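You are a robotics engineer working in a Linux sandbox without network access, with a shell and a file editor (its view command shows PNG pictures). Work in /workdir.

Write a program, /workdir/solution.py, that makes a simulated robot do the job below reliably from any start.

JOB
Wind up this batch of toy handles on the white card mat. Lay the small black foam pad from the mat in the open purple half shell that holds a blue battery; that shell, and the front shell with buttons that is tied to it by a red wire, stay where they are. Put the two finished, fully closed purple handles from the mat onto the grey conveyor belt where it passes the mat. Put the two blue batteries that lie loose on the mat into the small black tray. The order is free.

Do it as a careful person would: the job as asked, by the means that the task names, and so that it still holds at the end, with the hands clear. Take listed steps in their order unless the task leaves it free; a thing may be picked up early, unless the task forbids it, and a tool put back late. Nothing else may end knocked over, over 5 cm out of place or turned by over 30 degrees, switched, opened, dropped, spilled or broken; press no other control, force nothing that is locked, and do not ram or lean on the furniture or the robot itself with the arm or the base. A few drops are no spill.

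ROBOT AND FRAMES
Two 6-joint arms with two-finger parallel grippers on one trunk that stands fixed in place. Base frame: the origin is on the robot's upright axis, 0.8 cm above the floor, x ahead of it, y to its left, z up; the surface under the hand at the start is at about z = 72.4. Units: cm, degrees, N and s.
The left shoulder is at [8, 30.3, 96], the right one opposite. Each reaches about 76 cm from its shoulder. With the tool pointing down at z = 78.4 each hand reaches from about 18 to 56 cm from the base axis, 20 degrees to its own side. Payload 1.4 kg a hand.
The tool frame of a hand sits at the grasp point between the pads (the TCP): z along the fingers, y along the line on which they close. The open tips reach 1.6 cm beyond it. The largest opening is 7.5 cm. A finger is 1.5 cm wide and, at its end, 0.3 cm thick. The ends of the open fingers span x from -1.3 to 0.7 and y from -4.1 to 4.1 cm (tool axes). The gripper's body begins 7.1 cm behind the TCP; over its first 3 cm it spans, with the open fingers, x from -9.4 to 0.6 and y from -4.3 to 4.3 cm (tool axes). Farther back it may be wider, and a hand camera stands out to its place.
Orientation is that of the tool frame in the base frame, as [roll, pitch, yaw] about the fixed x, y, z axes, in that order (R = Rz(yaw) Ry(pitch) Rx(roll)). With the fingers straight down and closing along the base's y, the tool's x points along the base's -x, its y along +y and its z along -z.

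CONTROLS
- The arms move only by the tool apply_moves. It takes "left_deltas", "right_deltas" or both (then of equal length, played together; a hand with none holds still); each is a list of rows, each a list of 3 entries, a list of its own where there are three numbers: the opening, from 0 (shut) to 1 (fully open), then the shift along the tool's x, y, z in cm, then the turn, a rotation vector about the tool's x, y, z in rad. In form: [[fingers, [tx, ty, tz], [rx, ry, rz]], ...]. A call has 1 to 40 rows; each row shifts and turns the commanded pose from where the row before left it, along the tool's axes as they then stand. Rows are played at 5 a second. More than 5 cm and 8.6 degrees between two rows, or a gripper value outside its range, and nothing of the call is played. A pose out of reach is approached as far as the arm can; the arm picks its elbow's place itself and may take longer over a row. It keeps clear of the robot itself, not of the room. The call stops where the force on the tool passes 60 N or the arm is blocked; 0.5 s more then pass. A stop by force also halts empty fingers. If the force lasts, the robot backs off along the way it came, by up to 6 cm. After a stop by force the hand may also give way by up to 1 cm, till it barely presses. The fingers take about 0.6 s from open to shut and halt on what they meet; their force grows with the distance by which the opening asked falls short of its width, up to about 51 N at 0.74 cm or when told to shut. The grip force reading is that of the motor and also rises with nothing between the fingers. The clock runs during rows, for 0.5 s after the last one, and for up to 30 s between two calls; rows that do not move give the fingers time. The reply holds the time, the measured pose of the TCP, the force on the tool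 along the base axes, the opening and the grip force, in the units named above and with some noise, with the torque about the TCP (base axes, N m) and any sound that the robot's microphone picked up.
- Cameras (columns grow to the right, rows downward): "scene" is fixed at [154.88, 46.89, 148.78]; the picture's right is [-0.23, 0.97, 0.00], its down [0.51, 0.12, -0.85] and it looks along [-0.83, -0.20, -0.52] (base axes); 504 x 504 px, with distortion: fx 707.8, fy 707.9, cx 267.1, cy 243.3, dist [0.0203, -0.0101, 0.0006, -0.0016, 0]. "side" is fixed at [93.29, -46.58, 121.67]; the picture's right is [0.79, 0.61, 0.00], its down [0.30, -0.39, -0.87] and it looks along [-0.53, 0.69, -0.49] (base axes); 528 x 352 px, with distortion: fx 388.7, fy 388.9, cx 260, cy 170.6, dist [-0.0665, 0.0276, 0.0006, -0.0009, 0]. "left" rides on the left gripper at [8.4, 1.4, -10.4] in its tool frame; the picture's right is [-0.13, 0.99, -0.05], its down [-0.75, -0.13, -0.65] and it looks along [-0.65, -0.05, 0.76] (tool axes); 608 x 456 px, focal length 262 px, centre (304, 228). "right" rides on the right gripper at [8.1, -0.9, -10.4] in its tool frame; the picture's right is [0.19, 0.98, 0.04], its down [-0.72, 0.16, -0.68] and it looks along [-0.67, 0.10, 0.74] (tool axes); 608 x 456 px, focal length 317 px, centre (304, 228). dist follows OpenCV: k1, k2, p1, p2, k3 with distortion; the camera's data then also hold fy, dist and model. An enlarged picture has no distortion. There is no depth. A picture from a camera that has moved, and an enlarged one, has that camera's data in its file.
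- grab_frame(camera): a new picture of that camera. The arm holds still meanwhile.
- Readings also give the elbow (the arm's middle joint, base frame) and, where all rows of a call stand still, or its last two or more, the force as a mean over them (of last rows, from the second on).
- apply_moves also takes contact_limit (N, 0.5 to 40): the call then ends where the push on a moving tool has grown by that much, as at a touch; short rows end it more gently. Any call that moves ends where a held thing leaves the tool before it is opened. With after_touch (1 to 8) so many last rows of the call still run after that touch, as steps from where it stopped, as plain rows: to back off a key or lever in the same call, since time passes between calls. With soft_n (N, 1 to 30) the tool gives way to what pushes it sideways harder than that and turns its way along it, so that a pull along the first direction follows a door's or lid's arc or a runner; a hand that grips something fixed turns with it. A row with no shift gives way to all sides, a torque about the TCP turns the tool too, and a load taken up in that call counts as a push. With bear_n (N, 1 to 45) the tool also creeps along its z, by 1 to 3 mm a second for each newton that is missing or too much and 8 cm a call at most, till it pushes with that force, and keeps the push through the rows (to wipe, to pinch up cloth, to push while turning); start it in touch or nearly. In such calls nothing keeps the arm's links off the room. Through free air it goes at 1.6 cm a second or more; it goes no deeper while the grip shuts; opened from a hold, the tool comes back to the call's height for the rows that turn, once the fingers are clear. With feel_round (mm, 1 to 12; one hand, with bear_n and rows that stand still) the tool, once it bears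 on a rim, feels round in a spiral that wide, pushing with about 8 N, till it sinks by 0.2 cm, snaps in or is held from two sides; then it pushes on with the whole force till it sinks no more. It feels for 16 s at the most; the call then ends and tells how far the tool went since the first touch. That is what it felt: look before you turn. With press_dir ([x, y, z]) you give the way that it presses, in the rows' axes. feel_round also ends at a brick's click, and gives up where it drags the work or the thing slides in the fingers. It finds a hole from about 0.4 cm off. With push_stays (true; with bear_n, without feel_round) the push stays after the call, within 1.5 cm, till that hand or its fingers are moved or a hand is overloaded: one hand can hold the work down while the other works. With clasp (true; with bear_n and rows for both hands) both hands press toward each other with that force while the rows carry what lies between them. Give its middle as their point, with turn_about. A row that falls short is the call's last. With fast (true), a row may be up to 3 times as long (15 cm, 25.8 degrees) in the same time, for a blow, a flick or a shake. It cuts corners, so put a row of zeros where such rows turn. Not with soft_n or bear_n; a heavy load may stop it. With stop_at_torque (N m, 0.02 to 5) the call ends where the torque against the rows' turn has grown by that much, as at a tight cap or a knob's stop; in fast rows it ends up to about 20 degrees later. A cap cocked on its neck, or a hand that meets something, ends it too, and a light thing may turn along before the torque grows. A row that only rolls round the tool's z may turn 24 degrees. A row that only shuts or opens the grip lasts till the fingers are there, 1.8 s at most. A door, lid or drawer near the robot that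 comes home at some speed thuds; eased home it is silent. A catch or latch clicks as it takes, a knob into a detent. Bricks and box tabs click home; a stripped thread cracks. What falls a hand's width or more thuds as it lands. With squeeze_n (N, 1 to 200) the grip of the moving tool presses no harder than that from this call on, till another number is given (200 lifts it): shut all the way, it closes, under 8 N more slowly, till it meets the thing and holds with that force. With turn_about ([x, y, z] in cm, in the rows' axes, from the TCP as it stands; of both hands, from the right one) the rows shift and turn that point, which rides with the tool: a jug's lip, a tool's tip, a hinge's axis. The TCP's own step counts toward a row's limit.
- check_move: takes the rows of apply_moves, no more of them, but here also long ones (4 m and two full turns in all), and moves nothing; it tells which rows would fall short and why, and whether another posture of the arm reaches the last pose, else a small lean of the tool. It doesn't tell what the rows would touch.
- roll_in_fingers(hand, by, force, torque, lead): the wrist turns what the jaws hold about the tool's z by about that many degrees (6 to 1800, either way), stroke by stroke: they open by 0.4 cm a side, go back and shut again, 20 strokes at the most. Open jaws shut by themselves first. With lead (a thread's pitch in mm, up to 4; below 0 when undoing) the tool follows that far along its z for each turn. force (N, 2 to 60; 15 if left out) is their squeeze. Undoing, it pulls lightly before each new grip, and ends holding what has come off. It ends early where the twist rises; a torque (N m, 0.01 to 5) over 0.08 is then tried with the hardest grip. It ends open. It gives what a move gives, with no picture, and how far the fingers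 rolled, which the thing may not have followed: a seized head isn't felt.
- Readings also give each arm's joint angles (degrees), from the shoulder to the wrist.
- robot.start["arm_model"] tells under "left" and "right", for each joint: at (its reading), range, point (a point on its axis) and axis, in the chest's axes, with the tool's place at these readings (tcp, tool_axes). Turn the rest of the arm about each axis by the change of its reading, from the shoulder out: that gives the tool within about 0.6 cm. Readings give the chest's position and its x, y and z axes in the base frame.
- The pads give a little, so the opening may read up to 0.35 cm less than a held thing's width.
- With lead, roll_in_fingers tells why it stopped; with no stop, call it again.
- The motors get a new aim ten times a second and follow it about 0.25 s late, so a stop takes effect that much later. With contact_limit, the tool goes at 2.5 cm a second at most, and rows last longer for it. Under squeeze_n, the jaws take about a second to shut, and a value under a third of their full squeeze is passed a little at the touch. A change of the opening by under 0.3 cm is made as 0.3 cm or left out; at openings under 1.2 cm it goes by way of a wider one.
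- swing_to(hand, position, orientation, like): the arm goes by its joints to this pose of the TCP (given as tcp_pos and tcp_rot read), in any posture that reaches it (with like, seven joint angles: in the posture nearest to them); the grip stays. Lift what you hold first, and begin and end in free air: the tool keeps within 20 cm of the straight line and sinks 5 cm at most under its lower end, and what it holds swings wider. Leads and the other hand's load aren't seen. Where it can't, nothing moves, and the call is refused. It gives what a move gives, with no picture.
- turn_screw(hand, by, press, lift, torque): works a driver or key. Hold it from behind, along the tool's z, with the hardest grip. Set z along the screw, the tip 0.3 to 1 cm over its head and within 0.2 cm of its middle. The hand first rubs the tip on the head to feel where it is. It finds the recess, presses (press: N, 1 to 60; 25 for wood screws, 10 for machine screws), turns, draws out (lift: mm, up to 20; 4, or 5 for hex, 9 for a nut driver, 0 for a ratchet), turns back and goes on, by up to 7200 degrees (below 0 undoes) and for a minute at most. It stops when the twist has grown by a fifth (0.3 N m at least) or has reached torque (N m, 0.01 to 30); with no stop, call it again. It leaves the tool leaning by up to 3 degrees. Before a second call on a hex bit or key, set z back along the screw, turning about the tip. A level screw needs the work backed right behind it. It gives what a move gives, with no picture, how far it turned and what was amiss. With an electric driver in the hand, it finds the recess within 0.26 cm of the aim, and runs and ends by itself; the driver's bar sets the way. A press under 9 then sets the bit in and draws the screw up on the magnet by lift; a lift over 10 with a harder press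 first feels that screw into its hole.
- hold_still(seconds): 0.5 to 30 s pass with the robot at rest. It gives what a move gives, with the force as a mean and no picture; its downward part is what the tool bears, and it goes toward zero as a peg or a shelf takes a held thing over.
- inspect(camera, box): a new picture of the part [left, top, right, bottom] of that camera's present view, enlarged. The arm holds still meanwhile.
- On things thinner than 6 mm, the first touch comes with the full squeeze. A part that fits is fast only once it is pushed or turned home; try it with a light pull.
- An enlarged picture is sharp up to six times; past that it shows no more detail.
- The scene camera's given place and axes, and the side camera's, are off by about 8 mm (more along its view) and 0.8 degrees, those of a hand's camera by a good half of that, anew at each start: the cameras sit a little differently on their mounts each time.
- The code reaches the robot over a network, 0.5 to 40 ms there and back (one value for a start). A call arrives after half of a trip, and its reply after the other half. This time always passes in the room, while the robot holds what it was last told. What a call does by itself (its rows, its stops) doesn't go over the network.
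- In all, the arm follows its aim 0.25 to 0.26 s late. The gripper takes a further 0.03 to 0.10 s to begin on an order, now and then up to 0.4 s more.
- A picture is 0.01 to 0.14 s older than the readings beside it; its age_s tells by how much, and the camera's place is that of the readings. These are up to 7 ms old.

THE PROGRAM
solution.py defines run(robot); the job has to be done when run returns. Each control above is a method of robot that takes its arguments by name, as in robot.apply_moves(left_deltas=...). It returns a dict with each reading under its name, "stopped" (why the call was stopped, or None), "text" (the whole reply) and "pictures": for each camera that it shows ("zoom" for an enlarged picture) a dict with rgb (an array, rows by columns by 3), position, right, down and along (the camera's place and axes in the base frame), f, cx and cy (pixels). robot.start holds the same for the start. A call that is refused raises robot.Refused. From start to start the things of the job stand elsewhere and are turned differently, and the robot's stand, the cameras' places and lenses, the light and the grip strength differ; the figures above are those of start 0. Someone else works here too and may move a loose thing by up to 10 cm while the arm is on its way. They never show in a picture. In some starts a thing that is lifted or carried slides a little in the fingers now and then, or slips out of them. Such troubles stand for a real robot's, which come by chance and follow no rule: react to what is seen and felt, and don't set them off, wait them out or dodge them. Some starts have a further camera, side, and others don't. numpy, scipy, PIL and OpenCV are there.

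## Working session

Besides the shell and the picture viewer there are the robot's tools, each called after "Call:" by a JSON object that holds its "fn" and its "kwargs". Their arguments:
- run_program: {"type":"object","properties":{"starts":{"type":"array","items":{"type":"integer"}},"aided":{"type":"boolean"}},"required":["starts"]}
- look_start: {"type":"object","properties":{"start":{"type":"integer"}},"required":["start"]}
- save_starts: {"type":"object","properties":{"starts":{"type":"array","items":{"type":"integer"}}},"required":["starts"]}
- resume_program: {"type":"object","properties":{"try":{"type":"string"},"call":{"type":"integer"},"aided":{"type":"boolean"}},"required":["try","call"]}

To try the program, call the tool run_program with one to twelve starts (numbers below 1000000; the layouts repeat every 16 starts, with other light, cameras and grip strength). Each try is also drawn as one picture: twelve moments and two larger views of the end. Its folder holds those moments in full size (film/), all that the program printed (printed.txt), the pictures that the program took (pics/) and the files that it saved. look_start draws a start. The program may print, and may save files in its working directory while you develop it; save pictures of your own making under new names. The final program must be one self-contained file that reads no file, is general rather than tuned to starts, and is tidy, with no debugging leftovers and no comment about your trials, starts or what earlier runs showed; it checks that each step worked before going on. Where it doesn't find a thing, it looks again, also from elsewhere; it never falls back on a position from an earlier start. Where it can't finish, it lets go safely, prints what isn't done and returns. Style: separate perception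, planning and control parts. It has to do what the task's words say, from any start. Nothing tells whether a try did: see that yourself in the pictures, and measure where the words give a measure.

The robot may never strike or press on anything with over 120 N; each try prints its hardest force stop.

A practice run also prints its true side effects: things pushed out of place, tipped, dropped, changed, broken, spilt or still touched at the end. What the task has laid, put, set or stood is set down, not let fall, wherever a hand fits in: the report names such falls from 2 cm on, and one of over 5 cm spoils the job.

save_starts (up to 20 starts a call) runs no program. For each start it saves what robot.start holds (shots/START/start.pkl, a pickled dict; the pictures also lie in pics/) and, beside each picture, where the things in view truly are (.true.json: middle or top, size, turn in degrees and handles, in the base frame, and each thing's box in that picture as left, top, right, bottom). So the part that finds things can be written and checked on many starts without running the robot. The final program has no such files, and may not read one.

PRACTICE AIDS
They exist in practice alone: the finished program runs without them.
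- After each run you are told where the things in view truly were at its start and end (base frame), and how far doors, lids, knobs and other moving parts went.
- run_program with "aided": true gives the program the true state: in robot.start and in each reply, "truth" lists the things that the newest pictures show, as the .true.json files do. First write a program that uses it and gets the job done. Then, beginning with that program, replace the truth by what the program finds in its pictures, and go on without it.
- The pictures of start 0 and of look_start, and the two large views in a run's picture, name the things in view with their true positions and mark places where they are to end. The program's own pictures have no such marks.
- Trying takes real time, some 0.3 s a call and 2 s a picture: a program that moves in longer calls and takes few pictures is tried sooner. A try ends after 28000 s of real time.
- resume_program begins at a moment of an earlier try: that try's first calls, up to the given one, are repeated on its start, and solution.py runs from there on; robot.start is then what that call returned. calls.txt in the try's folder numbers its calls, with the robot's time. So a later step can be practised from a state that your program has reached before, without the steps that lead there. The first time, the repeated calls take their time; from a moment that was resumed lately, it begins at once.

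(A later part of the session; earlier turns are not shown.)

Call:
{"fn": "run_program", "kwargs": {"starts": [123460,234571,345678,456781,567888,678897,789010,890115,901237,112230,223353,334463]}}

```text
start 123460: the program ran to its end; ended at 277 s after 176 calls; force stops 0; side effects: none; picture: runs/031_start123460/film.png
truly, at the start (base frame, cm): foam pad middle [26.6, 72.5, 85.2]; toy handle number one middle [32.6, 60.1, 85.4], turned -39.0 degrees; finished handle number twelve middle [51.9, 56.9, 86.5], turned 47.0 degrees; conveyor belt top [59.0, 81.7, 84.4], turned -48.0 degrees; finished handle number fourteen middle [29.8, 42.6, 86.5], turned 43.0 degrees; spare battery middle [38.2, 45.0, 85.4], turned 145.0 degrees; small parts tray top [53.6, 38.9, 84.7], turned 128.0 degrees; spare battery middle [48.3, 48.9, 85.4], turned 23.0 degrees; crumpled wad of tape middle [36.4, 31.6, 84.7], turned 27.0 degrees; crumpled wad of tape middle [39.6, 34.0, 84.8], turned -86.0 degrees; small parts tray middle [53.6, 38.9, 85.4], turned 128.0 degrees; finished handle number fourteen power button middle [28.3, 44.3, 88.6], slid to -0.0 (shut 0.0, open 0.1); wire tool rest middle [61.4, 33.4, 87.2], turned -46.0 degrees; spare back shell middle [62.3, 24.7, 85.5], turned -46.0 degrees; spare back shell middle [63.2, 19.7, 85.5], turned 134.0 degrees; front shell middle [35.6, 56.4, 85.9], turned -43.0 degrees
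truly, at the end (base frame, cm): foam pad middle [29.2, 55.7, 86.6]; toy handle number one middle [32.6, 60.1, 85.4], turned -39.0 degrees; finished handle number twelve middle [44.1, 83.3, 86.2], turned 42.0 degrees; conveyor belt top [59.0, 81.7, 84.4], turned -48.0 degrees; finished handle number fourteen middle [57.8, 68.6, 86.2], turned 41.0 degrees; spare battery middle [56.0, 40.1, 85.4], turned 140.0 degrees; small parts tray top [53.6, 38.9, 84.7], turned 128.0 degrees; spare battery middle [51.8, 37.5, 85.4], turned -29.0 degrees; toy handle number one plus button middle [35.1, 55.9, 86.9], slid to -0.0 (shut 0.0, open 0.1); toy handle number one mode button middle [36.1, 57.0, 87.0], slid to -0.0 (shut 0.0, open 0.1); front shell middle [35.6, 56.4, 85.9], turned -43.0 degrees; toy handle number one power button middle [37.2, 58.2, 87.1], slid to -0.0 (shut 0.0, open 0.1); crumpled wad of tape middle [36.4, 31.6, 84.7], turned 27.0 degrees; crumpled wad of tape middle [39.6, 34.0, 84.8], turned -86.0 degrees; flat strip of tape middle [15.3, 52.7, 84.7], turned -16.0 degrees; battery middle [33.4, 61.1, 85.8], turned -39.0 degrees
truly, parts that move: finished handle number fourteen power button slides from 0 (shut) to 1 (open) mm: -0 at the start, -0 to -0 on the way, -0 at the end; toy handle number one mode button slides from 0 (shut) to 1 (open) mm: -0 at the start, -0 to -0 on the way, -0 at the end; toy handle number one power button slides from 0 (shut) to 1 (open) mm: -0 at the start, -0 to -0 on the way, -0 at the end; finished handle number fourteen mode button slides from 0 (shut) to 1 (open) mm: -0 at the start, -0 to -0 on the way, -0 at the end; toy handle number one plus button slides from 0 (shut) to 1 (open) mm: -0 at the start, -0 to -0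 on the way, -0 at the end; toy handle number one minus button slides from 0 (shut) to 1 (open) mm: -0 at the start, -0 to -0 on the way, -0 at the end; finished handle number fourteen minus button slides from 0 (shut) to 1 (open) mm: -0 at the start, -0 to -0 on the way, -0 at the end; finished handle number fourteen plus button slides from 0 (shut) to 1 (open) mm: -0 at the start, -0 to -0 on the way, -0 at the end

start 234571: the program ran to its end; ended at 328 s after 202 calls; force stops 0; side effects: none; picture: runs/031_start234571/film.png
truly, at the start (base frame, cm): foam pad middle [56.6, 14.7, 84.7]; toy handle number one middle [51.2, 2.0, 84.9], turned -88.0 degrees; finished handle number twelve middle [35.5, -8.5, 85.9], turned 174.0 degrees; conveyor belt top [84.9, -3.7, 83.8], turned -97.0 degrees; finished handle number fourteen middle [63.6, -16.5, 85.9], turned 163.0 degrees; spare battery middle [53.3, -15.5, 84.8], turned 93.0 degrees; small parts tray top [47.2, -27.6, 84.1], turned -93.0 degrees; spare battery middle [59.1, -10.9, 84.8], turned -130.0 degrees; flat strip of tape middle [40.4, 32.9, 84.1], turned -112.0 degrees; crumpled wad of tape middle [40.6, 36.0, 89.6], turned -25.0 degrees; small parts tray middle [47.2, -27.6, 84.9], turned -93.0 degrees; crumpled wad of tape middle [36.0, -20.4, 84.2], turned -135.0 degrees; wire tool rest middle [50.0, -37.3, 86.7], turned -95.0 degrees; crumpled wad of tape middle [32.1, -19.6, 84.2], turned -22.0 degrees; spare back shell middle [44.0, -43.7, 84.9], turned -95.0 degrees; spare back shell middle [40.8, -47.6, 84.9], turned 85.0 degrees
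truly, at the end (base frame, cm): foam pad middle [45.8, 2.0, 85.9]; toy handle number one middle [51.2, 2.0, 84.9], turned -88.0 degrees; finished handle number twelve middle [78.7, 6.5, 85.7], turned 4.0 degrees; conveyor belt top [84.9, -3.7, 83.8], turned -97.0 degrees; finished handle number fourteen middle [73.5, -15.4, 85.6], turned 175.0 degrees; spare battery middle [49.6, -27.9, 84.9], turned 110.0 degrees; small parts tray top [47.2, -27.6, 84.1], turned -93.0 degrees; spare battery middle [45.4, -28.1, 84.9], turned 124.0 degrees; crumpled wad of tape middle [40.6, 36.0, 89.6], turned -25.0 degrees; spare back shell middle [40.8, -47.6, 84.9], turned 85.0 degrees; shell tray middle [41.9, -49.8, 86.3], turned -95.0 degrees; spare back shell middle [44.0, -43.7, 84.9], turned -95.0 degrees; cracked back shell middle [42.9, -52.3, 84.9], turned -95.0 degrees; spare back shell middle [39.8, -56.2, 84.9], turned 85.0 degrees; flat strip of tape middle [40.4, 32.9, 84.1], turned -112.0 degrees; wire tool rest middle [50.0, -37.3, 86.7], turned -95.0 degrees
truly, parts that move: finished handle number twelve power button slides from 0 (shut) to 1 (open) mm: -0 at the start, -0 to -0 on the way, -0 at the end; toy handle number one minus button slides from 0 (shut) to 1 (open) mm: -0 at the start, -0 to -0 on the way, -0 at the end; toy handle number one plus button slides from 0 (shut) to 1 (open) mm: -0 at the start, -0 to -0 on the way, -0 at the end; toy handle number one mode button slides from 0 (shut) to 1 (open) mm: -0 at the start, -0 to -0 on the way, -0 at the end; finished handle number twelve mode button slides from 0 (shut) to 1 (open) mm: -0 at the start, -0 to -0 on the way, -0 at the end; toy handle number one power button slides from 0 (shut)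 to 1 (open) mm: -0 at the start, -0 to -0 on the way, -0 at the end; finished handle number twelve minus button slides from 0 (shut) to 1 (open) mm: -0 at the start, -0 to -0 on the way, -0 at the end; finished handle number twelve plus button slides from 0 (shut) to 1 (open) mm: -0 at the start, -0 to -0 on the way, -0 at the end
Looking again: the handle isn't where it was expected.

start 345678: the program ran to its end; ended at 306 s after 177 calls; force stops 0; side effects: none; picture: runs/031_start345678/film.png
truly, at the start (base frame, cm): foam pad middle [50.6, 37.5, 84.1]; toy handle number one middle [47.8, 24.0, 84.3], turned -77.0 degrees; finished handle number twelve middle [33.4, 17.3, 85.4], turned -173.0 degrees; conveyor belt top [81.9, 25.1, 83.3], turned -85.0 degrees; finished handle number fourteen middle [61.5, 13.2, 85.4], turned 177.0 degrees; spare battery middle [41.9, 6.7, 84.3], turned 106.0 degrees; small parts tray top [50.4, -6.9, 83.6], turned -89.0 degrees; spare battery middle [53.0, 10.5, 84.3], turned 92.0 degrees; spare back shell middle [47.5, -26.7, 84.4], turned 97.0 degrees; shell tray middle [49.0, -28.5, 85.8], turned -83.0 degrees; spare back shell middle [48.2, -35.3, 84.4], turned 96.0 degrees; cracked back shell middle [50.5, -30.8, 84.4], turned -83.0 degrees; spare back shell middle [49.8, -22.1, 84.4], turned -83.0 degrees; finished handle number twelve minus button middle [33.1, 19.5, 87.1], slid to -0.0 (shut 0.0, open 0.1); finished handle number twelve plus button middle [33.3, 18.1, 87.2], slid to -0.0 (shut 0.0, open 0.1); finished handle number twelve mode button middle [33.5, 16.7, 87.3], slid to -0.0 (shut 0.0, open 0.1)
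truly, at the end (base frame, cm): foam pad middle [42.8, 22.9, 85.5]; toy handle number one middle [47.8, 24.0, 84.3], turned -77.0 degrees; finished handle number twelve middle [73.9, 12.9, 85.1], turned -175.0 degrees; conveyor belt top [81.9, 25.1, 83.3], turned -85.0 degrees; finished handle number fourteen middle [72.2, 35.9, 85.1], turned -175.0 degrees; spare battery middle [52.9, -6.4, 84.4], turned 79.0 degrees; small parts tray top [50.4, -6.9, 83.6], turned -89.0 degrees; spare battery middle [47.9, -7.3, 84.3], turned 66.0 degrees; crumpled wad of tape middle [30.7, 55.1, 89.0], turned -13.0 degrees; flat strip of tape middle [31.1, 52.1, 83.6], turned -100.0 degrees; flat strip of tape middle [29.5, 28.6, 83.6], turned -53.0 degrees; spare back shell middle [48.2, -35.3, 84.4], turned 96.0 degrees; start button middle [55.6, -47.3, 90.6], slid to -0.0 (shut 0.0, open 0.4); shell tray middle [49.0, -28.5, 85.8], turned -83.0 degrees; cracked back shell middle [50.5, -30.8, 84.4], turned -83.0 degrees; spare back shell middle [47.5, -26.7, 84.4], turned 97.0 degrees
truly, parts that move: finished handle number twelve minus button slides from 0 (shut) to 1 (open) mm: -0 at the start, -0 to -0 on the way, -0 at the end; finished handle number twelve plus button slides from 0 (shut) to 1 (open) mm: -0 at the start, -0 to -0 on the way, -0 at the end; finished handle number twelve mode button slides from 0 (shut) to 1 (open) mm: -0 at the start, -0 to -0 on the way, -0 at the end; start button slides from 0 (shut) to 4 (open) mm: -0 at the start, -0 to -0 on the way, -0 at the end; finished handle number twelve power button slides from 0 (shut) to 1 (open) mm: -0 at the start, -0 to -0 on the way, -0 at the end; toy handle number one minus button slides from 0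 (shut) to 1 (open) mm: -0 at the start, -0 to -0 on the way, -0 at the end; toy handle number one plus button slides from 0 (shut) to 1 (open) mm: -0 at the start, -0 to -0 on the way, -0 at the end; toy handle number one mode button slides from 0 (shut) to 1 (open) mm: -0 at the start, -0 to -0 on the way, -0 at the end

start 456781: the program ran to its end; ended at 390 s after 220 calls; force stops 0; side effects: none; picture: runs/031_start456781/film.png
truly, at the start (base frame, cm): foam pad middle [51.5, 29.7, 81.7]; toy handle number one middle [49.4, 16.7, 81.9], turned -74.0 degrees; finished handle number twelve middle [37.0, 4.6, 82.9], turned -168.0 degrees; conveyor belt top [82.0, 19.0, 80.9], turned -83.0 degrees; finished handle number fourteen middle [63.1, 6.6, 82.9], turned 170.0 degrees; spare battery middle [44.1, 2.1, 81.9], turned 9.0 degrees; small parts tray top [55.6, -12.6, 81.2], turned -85.0 degrees; spare battery middle [48.8, 1.0, 81.9], turned -164.0 degrees; flat strip of tape middle [31.7, 20.4, 81.2], turned -51.0 degrees; finished handle number twelve power button middle [37.5, 2.5, 84.9], slid to -0.0 (shut 0.0, open 0.1); finished handle number twelve minus button middle [36.6, 6.7, 84.6], slid to -0.0 (shut 0.0, open 0.1); finished handle number twelve mode button middle [37.2, 4.0, 84.8], slid to -0.0 (shut 0.0, open 0.1); finished handle number twelve plus button middle [36.9, 5.3, 84.7], slid to -0.0 (shut 0.0, open 0.1); crumpled wad of tape middle [36.6, -7.8, 81.2], turned -8.0 degrees; crumpled wad of tape middle [40.4, -7.6, 81.3], turned -121.0 degrees; battery lead middle [47.0, 14.0, 82.2]
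truly, at the end (base frame, cm): foam pad middle [44.4, 15.2, 83.1]; toy handle number one middle [49.4, 16.7, 81.9], turned -74.0 degrees; finished handle number twelve middle [72.4, 29.9, 82.6], turned 6.0 degrees; conveyor belt top [82.0, 19.0, 80.9], turned -83.0 degrees; finished handle number fourteen middle [72.4, 10.3, 82.7], turned -173.0 degrees; spare battery middle [52.5, -13.3, 81.9], turned -49.0 degrees; small parts tray top [55.6, -12.6, 81.2], turned -85.0 degrees; spare battery middle [56.6, -12.7, 81.9], turned 131.0 degrees; crumpled wad of tape middle [31.8, 45.8, 86.4], turned -11.0 degrees; flat strip of tape middle [32.3, 43.0, 81.2], turned -98.0 degrees; foam tray middle [44.4, 59.8, 83.6], turned -80.0 degrees; flat strip of tape middle [31.7, 20.4, 81.2], turned -51.0 degrees; spare back shell middle [52.8, -40.5, 82.0], turned 100.0 degrees; round parts dish middle [42.5, 72.2, 87.0], turned -83.0 degrees; spare back shell middle [51.6, -32.3, 82.0], turned 100.0 degrees; shell tray middle [53.1, -34.0, 83.3], turned -80.0 degrees
truly, parts that move: finished handle number twelve power button slides from 0 (shut) to 1 (open) mm: -0 at the start, -0 to -0 on the way, -0 at the end; finished handle number twelve minus button slides from 0 (shut) to 1 (open) mm: -0 at the start, -0 to -0 on the way, -0 at the end; finished handle number twelve mode button slides from 0 (shut) to 1 (open) mm: -0 at the start, -0 to -0 on the way, -0 at the end; finished handle number twelve plus button slides from 0 (shut) to 1 (open) mm: -0 at the start, -0 to -0 on the way, -0 at the end; toy handle number one minus button slides from 0 (shut) to 1 (open) mm: -0 at the start, -0 to -0 on the way, -0 at the end; toy handle number one plus button slides from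 0 (shut) to 1 (open) mm: -0 at the start, -0 to -0 on the way, -0 at the end; toy handle number one mode button slides from 0 (shut) to 1 (open) mm: -0 at the start, -0 to -0 on the way, -0 at the end; toy handle number one power button slides from 0 (shut) to 1 (open) mm: -0 at the start, -0 to -0 on the way, -0 at the end
Looking again: the tray isn't where it was expected.

start 567888: the program ran to its end; ended at 311 s after 176 calls; force stops 0; side effects: none; picture: runs/031_start567888/film.png
truly, at the start (base frame, cm): foam pad middle [41.5, 39.0, 73.1]; toy handle number one middle [39.2, 27.1, 73.2], turned -76.0 degrees; finished handle number twelve middle [52.2, 17.5, 74.1], turned 180.0 degrees; conveyor belt top [69.0, 28.5, 72.3], turned -85.0 degrees; finished handle number fourteen middle [27.3, 16.2, 74.1], turned 7.0 degrees; spare battery middle [37.1, 12.7, 73.2], turned 40.0 degrees; small parts tray top [29.8, -3.1, 72.6], turned 178.0 degrees; spare battery middle [42.7, 12.1, 73.2], turned 38.0 degrees; small parts tray middle [29.8, -3.1, 73.2], turned 178.0 degrees; crumpled wad of tape middle [26.9, 5.0, 72.6], turned -10.0 degrees; crumpled wad of tape middle [30.4, 5.1, 72.6], turned -123.0 degrees; finished handle number fourteen minus button middle [27.5, 14.4, 75.6], slid to -0.0 (shut 0.0, open 0.1); finished handle number fourteen plus button middle [27.3, 15.6, 75.8], slid to -0.0 (shut 0.0, open 0.1); finished handle number fourteen mode button middle [27.2, 16.8, 75.9], slid to -0.0 (shut 0.0, open 0.1); card mat top [38.2, 29.9, 72.5], turned -83.0 degrees; finished handle number fourteen power button middle [27.0, 18.3, 76.0], slid to -0.0 (shut 0.0, open 0.1)
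truly, at the end (base frame, cm): foam pad middle [34.9, 25.8, 74.3]; toy handle number one middle [39.2, 27.1, 73.2], turned -76.0 degrees; finished handle number twelve middle [65.2, 41.5, 73.9], turned -159.0 degrees; conveyor belt top [69.0, 28.5, 72.3], turned -85.0 degrees; finished handle number fourteen middle [61.3, 30.5, 73.9], turned 6.0 degrees; spare battery middle [29.7, -5.4, 73.2], turned 23.0 degrees; small parts tray top [29.8, -3.1, 72.6], turned 178.0 degrees; spare battery middle [29.8, -1.0, 73.2], turned 21.0 degrees; crumpled wad of tape middle [23.8, 54.1, 77.3], turned -13.0 degrees; speed dial middle [47.8, -44.2, 79.2], turned to 0.0 degrees (shut -90.0, open 90.0); stop button middle [47.3, -39.1, 78.7], slid to -0.0 (shut 0.0, open 0.4); direction switch middle [48.2, -48.9, 79.2], turned to -30.0 degrees (shut -30.0, open 30.0); start button middle [46.9, -35.3, 78.7], slid to -0.0 (shut 0.0, open 0.4); flat strip of tape middle [24.2, 51.5, 72.6], turned -100.0 degrees; main switch middle [48.7, -53.6, 79.2], turned to 45.0 degrees (shut -45.0, open 45.0); flat strip of tape middle [23.1, 30.9, 72.6], turned -53.0 degrees
truly, parts that move: finished handle number fourteen minus button slides from 0 (shut) to 1 (open) mm: -0 at the start, -0 to -0 on the way, -0 at the end; finished handle number fourteen plus button slides from 0 (shut) to 1 (open) mm: -0 at the start, -0 to -0 on the way, -0 at the end; finished handle number fourteen mode button slides from 0 (shut) to 1 (open) mm: -0 at the start, -0 to -0 on the way, -0 at the end; finished handle number fourteen power button slides from 0 (shut) to 1 (open) mm: -0 at the start, -0 to -0 on the way, -0 at the end; speed dial turns from -90 (shut) to 90 (open) degrees: 0 at the start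, 0 to 0 on the way, 0 at the end; stop button slides from 0 (shut) to 4 (open) mm: -0 at the start, -0 to -0 on the way, -0 at the end; start button slides from 0 (shut) to 4 (open) mm: -0 at the start, -0 to -0 on the way, -0 at the end; reset button slides from 0 (shut) to 4 (open) mm: -0 at the start, -0 to -0 on the way, -0 at the end

start 678897: the program ran to its end; ended at 293 s after 172 calls; force stops 0; side effects: none; picture: runs/031_start678897/film.png
truly, at the start (base frame, cm): foam pad middle [41.7, 25.3, 75.3]; toy handle number one middle [37.1, 14.0, 75.5], turned -87.0 degrees; finished handle number twelve middle [24.4, 4.9, 76.4], turned -176.0 degrees; conveyor belt top [66.9, 9.6, 74.5], turned -96.0 degrees; finished handle number fourteen middle [48.8, 4.0, 76.4], turned 161.0 degrees; spare battery middle [36.4, 2.1, 75.4], turned -132.0 degrees; small parts tray top [34.6, -12.8, 74.8], turned -99.0 degrees; spare battery middle [29.4, 5.2, 75.4], turned -5.0 degrees; small parts tray middle [34.6, -12.8, 75.5], turned -99.0 degrees; finished handle number twelve power button middle [24.5, 2.9, 78.3], slid to -0.0 (shut 0.0, open 0.1); crumpled wad of tape middle [24.2, -6.2, 74.9], turned -134.0 degrees; wire tool rest middle [36.9, -20.8, 77.0], turned -94.0 degrees; finished handle number twelve mode button middle [24.4, 4.3, 78.2], slid to -0.0 (shut 0.0, open 0.1); crumpled wad of tape middle [20.8, -5.5, 74.9], turned -21.0 degrees; finished handle number twelve plus button middle [24.3, 5.6, 78.0], slid to -0.0 (shut 0.0, open 0.1); finished handle number twelve minus button middle [24.2, 6.8, 77.9], slid to -0.0 (shut 0.0, open 0.1)
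truly, at the end (base frame, cm): foam pad middle [32.5, 13.6, 76.4]; toy handle number one middle [37.1, 14.0, 75.5], turned -87.0 degrees; finished handle number twelve middle [60.5, 21.3, 76.2], turned -4.0 degrees; conveyor belt top [66.9, 9.6, 74.5], turned -96.0 degrees; finished handle number fourteen middle [57.2, 1.6, 76.2], turned 176.0 degrees; spare battery middle [32.4, -12.6, 75.5], turned 105.0 degrees; small parts tray top [34.6, -12.8, 74.8], turned -99.0 degrees; spare battery middle [36.0, -13.4, 75.5], turned -75.0 degrees; crumpled wad of tape middle [27.0, 43.7, 79.6], turned -24.0 degrees; start button middle [32.9, -49.3, 81.0], slid to -0.0 (shut 0.0, open 0.4); stop button middle [32.5, -53.1, 81.0], slid to -0.0 (shut 0.0, open 0.4); speed dial middle [32.0, -58.3, 81.5], turned to 0.0 degrees (shut -90.0, open 90.0); reset button middle [37.0, -56.9, 81.0], slid to -0.0 (shut 0.0, open 0.4); flat strip of tape middle [26.9, 41.0, 74.8], turned -111.0 degrees; direction switch middle [31.5, -63.0, 81.5], turned to -30.0 degrees (shut -30.0, open 30.0); spare back shell middle [28.0, -38.3, 75.5], turned 84.0 degrees
truly, parts that move: finished handle number twelve power button slides from 0 (shut) to 1 (open) mm: -0 at the start, -0 to -0 on the way, -0 at the end; finished handle number twelve mode button slides from 0 (shut) to 1 (open) mm: -0 at the start, -0 to -0 on the way, -0 at the end; finished handle number twelve plus button slides from 0 (shut) to 1 (open) mm: -0 at the start, -0 to -0 on the way, -0 at the end; finished handle number twelve minus button slides from 0 (shut) to 1 (open) mm: -0 at the start, -0 to -0 on the way, -0 at the end; start button slides from 0 (shut) to 4 (open) mm: -0 at the start, -0 to -0 on the way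, -0 at the end; stop button slides from 0 (shut) to 4 (open) mm: -0 at the start, -0 to -0 on the way, -0 at the end; speed dial turns from -90 (shut) to 90 (open) degrees: 0 at the start, 0 to 0 on the way, 0 at the end; reset button slides from 0 (shut) to 4 (open) mm: -0 at the start, -0 to -0 on the way, -0 at the end

start 789010: the program ran to its end; ended at 306 s after 180 calls; force stops 0; side effects: none; picture: runs/031_start789010/film.png
truly, at the start (base frame, cm): foam pad middle [48.8, 14.4, 81.6]; toy handle number one middle [44.3, 1.9, 81.8], turned -85.0 degrees; finished handle number twelve middle [57.0, -3.6, 82.8], turned -22.0 degrees; conveyor belt top [76.8, -1.7, 80.7], turned -94.0 degrees; finished handle number fourteen middle [29.4, -7.6, 82.8], turned -8.0 degrees; spare battery middle [37.6, -12.3, 81.7], turned 37.0 degrees; small parts tray top [44.8, -26.7, 81.0], turned -91.0 degrees; spare battery middle [49.8, -16.4, 81.7], turned -148.0 degrees; finished handle number fourteen minus button middle [29.1, -9.6, 84.4], slid to -0.0 (shut 0.0, open 0.1); finished handle number fourteen plus button middle [29.3, -8.3, 84.5], slid to -0.0 (shut 0.0, open 0.1); finished handle number fourteen mode button middle [29.5, -6.9, 84.7], slid to -0.0 (shut 0.0, open 0.1); finished handle number fourteen power button middle [29.8, -5.4, 84.8], slid to -0.0 (shut 0.0, open 0.1); flat strip of tape middle [27.6, 8.8, 81.0], turned -62.0 degrees; crumpled wad of tape middle [27.2, -19.8, 81.1], turned -19.0 degrees; crumpled wad of tape middle [31.0, -20.4, 81.1], turned -132.0 degrees; battery lead middle [41.4, -0.3, 82.0]
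truly, at the end (base frame, cm): foam pad middle [39.8, 1.4, 82.8]; toy handle number one middle [44.3, 1.9, 81.8], turned -85.0 degrees; finished handle number twelve middle [70.0, 6.9, 82.5], turned -3.0 degrees; conveyor belt top [76.8, -1.7, 80.7], turned -94.0 degrees; finished handle number fourteen middle [69.0, -13.9, 82.5], turned 177.0 degrees; spare battery middle [47.0, -26.8, 81.8], turned 65.0 degrees; small parts tray top [44.8, -26.7, 81.0], turned -91.0 degrees; spare battery middle [42.2, -27.1, 81.8], turned -103.0 degrees; crumpled wad of tape middle [32.3, 33.8, 86.3], turned -22.0 degrees; spare back shell middle [36.6, -46.5, 81.8], turned 85.0 degrees; shell tray middle [37.6, -48.5, 83.1], turned -95.0 degrees; spare back shell middle [39.6, -42.7, 81.8], turned -95.0 degrees; cracked back shell middle [38.6, -50.9, 81.8], turned -95.0 degrees; spare back shell middle [35.6, -54.7, 81.8], turned 85.0 degrees; flat strip of tape middle [32.3, 30.9, 81.0], turned -109.0 degrees; wire tool rest middle [45.2, -35.8, 83.4], turned -92.0 degrees
truly, parts that move: finished handle number fourteen minus button slides from 0 (shut) to 1 (open) mm: -0 at the start, -0 to -0 on the way, -0 at the end; finished handle number fourteen plus button slides from 0 (shut) to 1 (open) mm: -0 at the start, -0 to -0 on the way, -0 at the end; finished handle number fourteen mode button slides from 0 (shut) to 1 (open) mm: -0 at the start, -0 to -0 on the way, -0 at the end; finished handle number fourteen power button slides from 0 (shut) to 1 (open) mm: -0 at the start, -0 to -0 on the way, -0 at the end; toy handle number one minus button slides from 0 (shut) to 1 (open) mm: -0 at the start, -0 to -0 on the way, -0 at the end; toy handle number one mode button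 slides from 0 (shut) to 1 (open) mm: -0 at the start, -0 to -0 on the way, -0 at the end; toy handle number one plus button slides from 0 (shut) to 1 (open) mm: -0 at the start, -0 to -0 on the way, -0 at the end; toy handle number one power button slides from 0 (shut) to 1 (open) mm: -0 at the start, -0 to -0 on the way, -0 at the end

start 890115: the program ran to its end; ended at 308 s after 178 calls; force stops 0; side effects: none; picture: runs/031_start890115/film.png
truly, at the start (base frame, cm): foam pad middle [42.4, 31.4, 72.3]; toy handle number one middle [39.0, 20.0, 72.5], turned -82.0 degrees; finished handle number twelve middle [25.6, 14.8, 73.4], turned 11.0 degrees; conveyor belt top [68.3, 18.4, 71.6], turned -90.0 degrees; finished handle number fourteen middle [51.4, 8.7, 73.4], turned -4.0 degrees; spare battery middle [34.3, 8.5, 72.5], turned -24.0 degrees; small parts tray top [40.9, -6.3, 71.9], turned -89.0 degrees; spare battery middle [33.8, 2.8, 72.5], turned -51.0 degrees; finished handle number twelve power button middle [25.2, 16.8, 75.2], slid to -0.0 (shut 0.0, open 0.1); flat strip of tape middle [23.6, 25.3, 71.9], turned -58.0 degrees; card mat top [38.3, 22.8, 71.8], turned -89.0 degrees; finished handle number twelve mode button middle [25.4, 15.4, 75.1], slid to -0.0 (shut 0.0, open 0.1); battery middle [40.0, 20.2, 72.9], turned -82.0 degrees; battery lead middle [36.5, 17.9, 72.7]; toy handle number one minus button middle [36.9, 15.8, 73.8], slid to -0.0 (shut 0.0, open 0.1); toy handle number one plus button middle [38.1, 15.9, 73.8], slid to -0.0 (shut 0.0, open 0.1)
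truly, at the end (base frame, cm): foam pad middle [34.7, 19.3, 73.5]; toy handle number one middle [38.9, 20.0, 72.5], turned -82.0 degrees; finished handle number twelve middle [60.9, 27.9, 73.2], turned -25.0 degrees; conveyor belt top [68.3, 18.4, 71.6], turned -90.0 degrees; finished handle number fourteen middle [57.3, 10.0, 73.2], turned -11.0 degrees; spare battery middle [42.5, -7.2, 72.5], turned -75.0 degrees; small parts tray top [40.9, -6.3, 71.9], turned -89.0 degrees; spare battery middle [38.9, -6.3, 72.5], turned -77.0 degrees; crumpled wad of tape middle [26.6, 48.0, 76.6], turned -18.0 degrees; stop button middle [40.2, -45.4, 77.9], slid to -0.0 (shut 0.0, open 0.4); start button middle [40.3, -41.8, 77.9], slid to -0.0 (shut 0.0, open 0.4); speed dial middle [40.2, -50.5, 78.4], turned to 0.0 degrees (shut -90.0, open 90.0); direction switch middle [40.2, -55.1, 78.4], turned to -30.0 degrees (shut -30.0, open 30.0); reset button middle [44.9, -48.7, 77.9], slid to -0.0 (shut 0.0, open 0.4); flat strip of tape middle [26.7, 45.4, 71.9], turned -106.0 degrees; main switch middle [40.1, -59.7, 78.4], turned to 45.0 degrees (shut -45.0, open 45.0)
truly, parts that move: finished handle number twelve power button slides from 0 (shut) to 1 (open) mm: -0 at the start, -0 to -0 on the way, -0 at the end; finished handle number twelve mode button slides from 0 (shut) to 1 (open) mm: -0 at the start, -0 to -0 on the way, -0 at the end; toy handle number one minus button slides from 0 (shut) to 1 (open) mm: -0 at the start, -0 to -0 on the way, -0 at the end; toy handle number one plus button slides from 0 (shut) to 1 (open) mm: -0 at the start, -0 to -0 on the way, -0 at the end; finished handle number twelve minus button slides from 0 (shut) to 1 (open) mm: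 -0 at the start, -0 to -0 on the way, -0 at the end; finished handle number twelve plus button slides from 0 (shut) to 1 (open) mm: -0 at the start, -0 to -0 on the way, -0 at the end; stop button slides from 0 (shut) to 4 (open) mm: -0 at the start, -0 to -0 on the way, -0 at the end; start button slides from 0 (shut) to 4 (open) mm: -0 at the start, -0 to -0 on the way, -0 at the end

start 901237: the program ran to its end; ended at 299 s after 176 calls; force stops 0; side effects: none; picture: runs/031_start901237/film.png
truly, at the start (base frame, cm): foam pad middle [44.9, 25.0, 74.6]; toy handle number one middle [40.2, 13.9, 74.7], turned -88.0 degrees; finished handle number twelve middle [26.9, 6.4, 75.6], turned 2.0 degrees; conveyor belt top [69.6, 9.1, 73.8], turned -97.0 degrees; finished handle number fourteen middle [51.8, 0.1, 75.6], turned 5.0 degrees; spare battery middle [32.6, -4.6, 74.7], turned 157.0 degrees; small parts tray top [28.1, -12.5, 74.1], turned 81.0 degrees; spare battery middle [35.5, 4.9, 74.7], turned -5.0 degrees; card mat top [39.8, 16.8, 74.0], turned -95.0 degrees; small parts tray middle [28.1, -12.5, 74.7], turned 81.0 degrees; battery middle [41.3, 13.9, 75.1], turned -88.0 degrees; battery lead middle [37.5, 12.0, 75.0]; toy handle number one minus button middle [37.6, 9.9, 76.0], slid to -0.0 (shut 0.0, open 0.1); toy handle number one plus button middle [38.9, 9.8, 76.1], slid to -0.0 (shut 0.0, open 0.1); toy handle number one mode button middle [40.1, 9.8, 76.1], slid to -0.0 (shut 0.0, open 0.1); toy handle number one power button middle [41.6, 9.8, 76.2], slid to -0.0 (shut 0.0, open 0.1)
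truly, at the end (base frame, cm): foam pad middle [35.4, 13.7, 75.8]; toy handle number one middle [40.1, 13.9, 74.7], turned -88.0 degrees; finished handle number twelve middle [63.1, 18.3, 75.4], turned -6.0 degrees; conveyor belt top [69.6, 9.1, 73.8], turned -97.0 degrees; finished handle number fourteen middle [62.3, 0.8, 75.4], turned -6.0 degrees; spare battery middle [26.4, -12.8, 74.7], turned 82.0 degrees; small parts tray top [28.1, -12.5, 74.1], turned 81.0 degrees; spare battery middle [30.6, -12.6, 74.8], turned 58.0 degrees; crumpled wad of tape middle [30.7, 43.4, 78.8], turned -25.0 degrees; start button middle [34.9, -48.6, 80.2], slid to -0.0 (shut 0.0, open 0.4); stop button middle [34.5, -52.3, 80.2], slid to -0.0 (shut 0.0, open 0.4); speed dial middle [33.9, -57.4, 80.7], turned to 0.0 degrees (shut -90.0, open 90.0); reset button middle [38.8, -56.1, 80.2], slid to -0.0 (shut 0.0, open 0.4); direction switch middle [33.4, -62.0, 80.7], turned to -30.0 degrees (shut -30.0, open 30.0); flat strip of tape middle [30.6, 40.8, 74.1], turned -112.0 degrees; spare back shell middle [30.3, -37.2, 74.8], turned 74.0 degrees
truly, parts that move: toy handle number one minus button slides from 0 (shut) to 1 (open) mm: -0 at the start, -0 to -0 on the way, -0 at the end; toy handle number one plus button slides from 0 (shut) to 1 (open) mm: -0 at the start, -0 to -0 on the way, -0 at the end; toy handle number one mode button slides from 0 (shut) to 1 (open) mm: -0 at the start, -0 to -0 on the way, -0 at the end; toy handle number one power button slides from 0 (shut) to 1 (open) mm: -0 at the start, -0 to -0 on the way, -0 at the end; finished handle number twelve minus button slides from 0 (shut) to 1 (open) mm: -0 at the start, -0 to -0 on the way, -0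 at the end; finished handle number twelve plus button slides from 0 (shut) to 1 (open) mm: -0 at the start, -0 to -0 on the way, -0 at the end; finished handle number twelve mode button slides from 0 (shut) to 1 (open) mm: -0 at the start, -0 to -0 on the way, -0 at the end; finished handle number twelve power button slides from 0 (shut) to 1 (open) mm: -0 at the start, -0 to -0 on the way, -0 at the end

start 112230: the program ran to its end; ended at 295 s after 176 calls; force stops 0; side effects: none; picture: runs/031_start112230/film.png
truly, at the start (base frame, cm): foam pad middle [47.9, 21.6, 81.7]; toy handle number one middle [45.1, 8.7, 81.9], turned -77.0 degrees; finished handle number twelve middle [59.5, -5.3, 82.9], turned 5.0 degrees; conveyor belt top [77.8, 9.5, 80.9], turned -86.0 degrees; finished handle number fourteen middle [32.5, -3.9, 82.9], turned 5.0 degrees; spare battery middle [44.5, -9.2, 81.8], turned 121.0 degrees; small parts tray top [49.4, -21.0, 81.2], turned 95.0 degrees; spare battery middle [54.0, -6.0, 81.8], turned 170.0 degrees; finished handle number fourteen minus button middle [32.7, -6.0, 84.6], slid to -0.0 (shut 0.0, open 0.1); finished handle number fourteen plus button middle [32.6, -4.6, 84.7], slid to -0.0 (shut 0.0, open 0.1); finished handle number fourteen mode button middle [32.5, -3.3, 84.8], slid to -0.0 (shut 0.0, open 0.1); crumpled wad of tape middle [31.2, -15.2, 81.2], turned -11.0 degrees; finished handle number fourteen power button middle [32.3, -1.7, 84.9], slid to -0.0 (shut 0.0, open 0.1); flat strip of tape middle [27.6, 13.2, 81.2], turned -54.0 degrees; crumpled wad of tape middle [34.9, -15.3, 81.3], turned -124.0 degrees; battery lead middle [42.6, 6.1, 82.1]
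truly, at the end (base frame, cm): foam pad middle [40.2, 7.5, 83.0]; toy handle number one middle [45.2, 8.6, 81.9], turned -77.0 degrees; finished handle number twelve middle [69.9, 0.1, 82.6], turned 6.0 degrees; conveyor belt top [77.8, 9.5, 80.9], turned -86.0 degrees; finished handle number fourteen middle [69.7, 21.1, 82.6], turned -10.0 degrees; spare battery middle [47.0, -20.5, 81.9], turned 107.0 degrees; small parts tray top [49.4, -21.0, 81.2], turned 95.0 degrees; spare battery middle [52.0, -20.6, 81.9], turned 120.0 degrees; crumpled wad of tape middle [28.9, 38.7, 86.4], turned -14.0 degrees; flat strip of tape middle [29.3, 35.7, 81.2], turned -101.0 degrees; foam tray middle [42.1, 52.0, 83.6], turned -83.0 degrees; spare back shell middle [44.4, -40.7, 81.9], turned 91.0 degrees; spare back shell middle [44.4, -49.0, 81.9], turned 91.0 degrees; shell tray middle [45.7, -42.6, 83.3], turned -89.0 degrees; cracked back shell middle [47.0, -44.9, 81.9], turned -89.0 degrees; round parts dish middle [40.8, 64.5, 86.9], turned -86.0 degrees
truly, parts that move: finished handle number fourteen minus button slides from 0 (shut) to 1 (open) mm: -0 at the start, -0 to -0 on the way, -0 at the end; finished handle number fourteen plus button slides from 0 (shut) to 1 (open) mm: -0 at the start, -0 to -0 on the way, -0 at the end; finished handle number fourteen mode button slides from 0 (shut) to 1 (open) mm: -0 at the start, -0 to -0 on the way, -0 at the end; finished handle number fourteen power button slides from 0 (shut) to 1 (open) mm: -0 at the start, -0 to -0 on the way, -0 at the end; toy handle number one minus button slides from 0 (shut) to 1 (open) mm: -0 at the start, -0 to -0 on the way, -0 at the end; toy handle number one plus button slides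 from 0 (shut) to 1 (open) mm: -0 at the start, -0 to -0 on the way, -0 at the end; toy handle number one mode button slides from 0 (shut) to 1 (open) mm: -0 at the start, -0 to -0 on the way, -0 at the end; toy handle number one power button slides from 0 (shut) to 1 (open) mm: -0 at the start, -0 to -0 on the way, -0 at the end

start 223353: the program ran to its end; ended at 312 s after 182 calls; force stops 0; side effects: none; picture: runs/031_start223353/film.png
truly, at the start (base frame, cm): foam pad middle [48.1, 33.3, 83.4]; toy handle number one middle [43.3, 20.6, 83.6], turned -85.0 degrees; finished handle number twelve middle [56.0, 11.2, 84.6], turned -179.0 degrees; conveyor belt top [76.7, 16.5, 82.5], turned -94.0 degrees; finished handle number fourteen middle [28.2, 10.8, 84.6], turned -7.0 degrees; spare battery middle [47.2, 4.5, 83.5], turned -160.0 degrees; small parts tray top [42.5, -9.2, 82.8], turned -87.0 degrees; spare battery middle [37.9, 8.6, 83.5], turned -24.0 degrees; finished handle number fourteen power button middle [28.5, 13.1, 86.7], slid to -0.0 (shut 0.0, open 0.1); finished handle number fourteen mode button middle [28.3, 11.5, 86.5], slid to -0.0 (shut 0.0, open 0.1); finished handle number fourteen plus button middle [28.1, 10.1, 86.4], slid to -0.0 (shut 0.0, open 0.1); finished handle number fourteen minus button middle [27.9, 8.7, 86.3], slid to -0.0 (shut 0.0, open 0.1); crumpled wad of tape middle [25.5, -1.5, 82.8], turned -19.0 degrees; crumpled wad of tape middle [29.4, -2.2, 82.9], turned -132.0 degrees; toy handle number one minus button middle [40.6, 16.0, 85.0], slid to -0.0 (shut 0.0, open 0.1); flat strip of tape middle [26.2, 27.9, 82.8], turned -62.0 degrees
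truly, at the end (base frame, cm): foam pad middle [37.4, 20.1, 84.8]; toy handle number one middle [43.3, 20.6, 83.6], turned -85.0 degrees; finished handle number twelve middle [69.1, 31.1, 84.3], turned 159.0 degrees; conveyor belt top [76.7, 16.5, 82.5], turned -94.0 degrees; finished handle number fourteen middle [67.8, 10.2, 84.3], turned -4.0 degrees; spare battery middle [39.6, -9.1, 83.5], turned 128.0 degrees; small parts tray top [42.5, -9.2, 82.8], turned -87.0 degrees; spare battery middle [44.5, -9.4, 83.6], turned -64.0 degrees; crumpled wad of tape middle [31.3, 53.5, 88.2], turned -22.0 degrees; start button middle [40.1, -50.1, 89.7], slid to -0.0 (shut 0.0, open 0.4); stop button middle [39.8, -54.3, 89.7], slid to -0.0 (shut 0.0, open 0.4); flat strip of tape middle [31.3, 50.5, 82.8], turned -109.0 degrees; spare back shell middle [33.9, -38.4, 83.6], turned 86.0 degrees; speed dial middle [39.4, -60.1, 90.3], turned to 0.0 degrees (shut -90.0, open 90.0); cracked back shell middle [36.9, -34.4, 83.6], turned -94.0 degrees; shell tray middle [35.8, -32.0, 85.0], turned -94.0 degrees
truly, parts that move: finished handle number fourteen power button slides from 0 (shut) to 1 (open) mm: -0 at the start, -0 to -0 on the way, -0 at the end; finished handle number fourteen mode button slides from 0 (shut) to 1 (open) mm: -0 at the start, -0 to -0 on the way, -0 at the end; finished handle number fourteen plus button slides from 0 (shut) to 1 (open) mm: -0 at the start, -0 to -0 on the way, -0 at the end; finished handle number fourteen minus button slides from 0 (shut) to 1 (open) mm: -0 at the start, -0 to -0 on the way, -0 at the end; toy handle number one minus button slides from 0 (shut) to 1 (open) mm: -0 at the start, -0 to -0 on the way, -0 at the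 end; start button slides from 0 (shut) to 4 (open) mm: -0 at the start, -0 to -0 on the way, -0 at the end; stop button slides from 0 (shut) to 4 (open) mm: -0 at the start, -0 to -0 on the way, -0 at the end; speed dial turns from -90 (shut) to 90 (open) degrees: 0 at the start, 0 to 0 on the way, 0 at the end

start 334463: the program ran to its end; ended at 307 s after 178 calls; force stops 0; side effects: none; picture: runs/031_start334463/film.png
truly, at the start (base frame, cm): foam pad middle [44.6, 37.4, 83.4]; toy handle number one middle [40.6, 24.3, 83.6], turned -82.0 degrees; finished handle number twelve middle [23.6, 12.9, 84.6], turned -3.0 degrees; conveyor belt top [74.3, 22.2, 82.5], turned -91.0 degrees; finished handle number fourteen middle [54.3, 11.8, 84.6], turned -176.0 degrees; spare battery middle [32.6, 8.4, 83.5], turned -164.0 degrees; small parts tray top [42.6, -6.2, 82.8], turned -87.0 degrees; spare battery middle [46.4, 12.0, 83.5], turned -5.0 degrees; cracked back shell middle [38.1, -30.0, 83.6], turned -89.0 degrees; shell tray middle [36.8, -27.6, 85.0], turned -89.0 degrees; spare back shell middle [35.4, -34.2, 83.6], turned 91.0 degrees; spare back shell middle [35.6, -25.6, 83.6], turned 91.0 degrees; spare back shell middle [38.3, -21.4, 83.6], turned -89.0 degrees; wire tool rest middle [43.6, -14.4, 85.6], turned -88.0 degrees; finished handle number twelve power button middle [23.8, 15.2, 86.7], slid to -0.0 (shut 0.0, open 0.1); flat strip of tape middle [23.0, 30.6, 82.8], turned -59.0 degrees
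truly, at the end (base frame, cm): foam pad middle [34.7, 23.5, 84.8]; toy handle number one middle [40.6, 24.3, 83.6], turned -82.0 degrees; finished handle number twelve middle [68.0, 33.8, 84.3], turned -17.0 degrees; conveyor belt top [74.3, 22.2, 82.5], turned -91.0 degrees; finished handle number fourteen middle [64.9, 11.7, 84.3], turned 179.0 degrees; spare battery middle [45.0, -6.0, 83.6], turned 118.0 degrees; small parts tray top [42.6, -6.2, 82.8], turned -87.0 degrees; spare battery middle [40.2, -5.5, 83.6], turned 103.0 degrees; crumpled wad of tape middle [26.6, 56.6, 88.2], turned -19.0 degrees; start button middle [41.7, -46.8, 89.8], slid to -0.0 (shut 0.0, open 0.4); stop button middle [41.6, -51.1, 89.8], slid to -0.0 (shut 0.0, open 0.4); flat strip of tape middle [26.7, 53.6, 82.8], turned -106.0 degrees; speed dial middle [41.5, -56.9, 90.3], turned to 0.0 degrees (shut -90.0, open 90.0); spare back shell middle [35.4, -34.2, 83.6], turned 91.0 degrees; flat strip of tape middle [23.0, 30.6, 82.8], turned -59.0 degrees; reset button middle [46.9, -54.9, 89.8], slid to -0.0 (shut 0.0, open 0.4)
truly, parts that move: finished handle number twelve power button slides from 0 (shut) to 1 (open) mm: -0 at the start, -0 to -0 on the way, -0 at the end; direction switch turns from -30 (shut) to 30 (open) degrees: -30 at the start, -30 to -30 on the way, -30 at the end; toy handle number one minus button slides from 0 (shut) to 1 (open) mm: -0 at the start, -0 to -0 on the way, -0 at the end; toy handle number one plus button slides from 0 (shut) to 1 (open) mm: -0 at the start, -0 to -0 on the way, -0 at the end; toy handle number one mode button slides from 0 (shut) to 1 (open) mm: -0 at the start, -0 to -0 on the way, -0 at the end; toy handle number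 one power button slides from 0 (shut) to 1 (open) mm: -0 at the start, -0 to -0 on the way, -0 at the end; start button slides from 0 (shut) to 4 (open) mm: -0 at the start, -0 to -0 on the way, -0 at the end; finished handle number twelve minus button slides from 0 (shut) to 1 (open) mm: -0 at the start, -0 to -0 on the way, -0 at the end
```

```bash
cd /workdir && ls -la solution.py && wc -l solution.py && python3 -m py_compile solution.py && ls -d runs/031* && for s in 234571 456781; do d=$(ls -d runs/031*$s*); echo "== $d"; ls $d; cat $d/printed.txt; ls $d/pics | head -100 | tr '\n' ' '; echo; done
```

```text
-rw-r--r-- 1 agent agent 97165 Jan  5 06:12 solution.py
1976 solution.py
runs/031_start112230
runs/031_start123460
runs/031_start223353
runs/031_start234571
runs/031_start334463
runs/031_start345678
runs/031_start456781
runs/031_start567888
runs/031_start678897
runs/031_start789010
runs/031_start890115
runs/031_start901237
== runs/031_start234571
calls.txt
film
film.png
pics
printed.txt
solution.py
Looking again: the handle isn't where it was expected.
000_left.json 000_left.png 000_right.json 000_right.png 000_scene.json 000_scene.png 000_side.json 000_side.png 004_zoom.json 004_zoom.png 007_zoom.json 007_zoom.png 008_zoom.json 008_zoom.png 009_zoom.json 009_zoom.png 010_zoom.json 010_zoom.png 011_zoom.json 011_zoom.png 012_zoom.json 012_zoom.png 013_zoom.json 013_zoom.png 014_zoom.json 014_zoom.png 015_zoom.json 015_zoom.png 018_zoom.json 018_zoom.png 020_zoom.json 020_zoom.png 023_zoom.json 023_zoom.png 025_zoom.json 025_zoom.png 029_zoom.json 029_zoom.png 032_zoom.json 032_zoom.png 034_zoom.json 034_zoom.png 037_zoom.json 037_zoom.png 039_zoom.json 039_zoom.png 048_zoom.json 048_zoom.png 051_zoom.json 051_zoom.png 059_zoom.json 059_zoom.png 062_zoom.json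 062_zoom.png 064_zoom.json 064_zoom.png 073_zoom.json 073_zoom.png 075_zoom.json 075_zoom.png 085_zoom.json 085_zoom.png 088_zoom.json 088_zoom.png 090_zoom.json 090_zoom.png 102_zoom.json 102_zoom.png 104_zoom.json 104_zoom.png 118_zoom.json 118_zoom.png 122_zoom.json 122_zoom.png 124_zoom.json 124_zoom.png 135_zoom.json 135_zoom.png 138_zoom.json 138_zoom.png 153_zoom.json 153_zoom.png 155_zoom.json 155_zoom.png 157_zoom.json 157_zoom.png 159_zoom.json 159_zoom.png 163_zoom.json 163_zoom.png 165_zoom.json 165_zoom.png 167_zoom.json 167_zoom.png 170_zoom.json 170_zoom.png 171_zoom.json 171_zoom.png 172_zoom.json 172_zoom.png 
== runs/031_start456781
calls.txt
film
film.png
pics
printed.txt
solution.py
Looking again: the tray isn't where it was expected.
000_left.json 000_left.png 000_right.json 000_right.png 000_scene.json 000_scene.png 000_side.json 000_side.png 004_zoom.json 004_zoom.png 007_zoom.json 007_zoom.png 008_zoom.json 008_zoom.png 009_zoom.json 009_zoom.png 010_zoom.json 010_zoom.png 011_zoom.json 011_zoom.png 012_zoom.json 012_zoom.png 013_zoom.json 013_zoom.png 014_zoom.json 014_zoom.png 015_zoom.json 015_zoom.png 016_zoom.json 016_zoom.png 019_zoom.json 019_zoom.png 021_zoom.json 021_zoom.png 024_zoom.json 024_zoom.png 026_zoom.json 026_zoom.png 031_zoom.json 031_zoom.png 033_zoom.json 033_zoom.png 036_zoom.json 036_zoom.png 039_zoom.json 039_zoom.png 041_zoom.json 041_zoom.png 052_zoom.json 052_zoom.png 068_zoom.json 068_zoom.png 071_zoom.json 071_zoom.png 073_zoom.json 073_zoom.png 077_zoom.json 077_zoom.png 080_zoom.json 080_zoom.png 082_zoom.json 082_zoom.png 085_zoom.json 085_zoom.png 086_zoom.json 086_zoom.png 087_zoom.json 087_zoom.png 088_zoom.json 088_zoom.png 089_zoom.json 089_zoom.png 090_zoom.json 090_zoom.png 091_zoom.json 091_zoom.png 092_zoom.json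 092_zoom.png 093_zoom.json 093_zoom.png 094_zoom.json 094_zoom.png 097_zoom.json 097_zoom.png 099_zoom.json 099_zoom.png 106_zoom.json 106_zoom.png 108_zoom.json 108_zoom.png 117_zoom.json 117_zoom.png 120_zoom.json 120_zoom.png 122_zoom.json 122_zoom.png 130_zoom.json 130_zoom.png 132_zoom.json 132_zoom.png 
```

```bash
cd /workdir && grep -n -i -E "open\(|pickle|imwrite|DBG|debug|truth|trial|start [0-9]|\.save" solution.py; grep -n "print(" solution.py
```

```text
1525:    between the truth and the readings (slack) and between the readings and the command."""
1610:    def open(self, opening):
1842:            arm.open(transfer.span.opening)
1884:            arm.open(opening)
1886:            if arm.open(span.release(stop.thing.kind, 1)):
1890:            arm.open(opening)
1194:def footprint(thing):
1224:    outline = footprint(thing)
1349:                          transform(thing.pose, footprint(thing))])
1373:        room = clearance(rest, transform(goals, footprint(thing)), holder)
1438:                            transform(np.linalg.inv(take.grip), footprint(thing))])
1940:                print(f"No way found to move the {thing.kind.name}.")
1946:                print(f"Looking again: {setback}.")
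1960:                print(f"Looking again: {setback}.")
1973:            print(f"Giving up: {trouble}.")
1976:            print(f"Not done: {job.missing(kind)} x {kind.name} not seen at its goal.")
```

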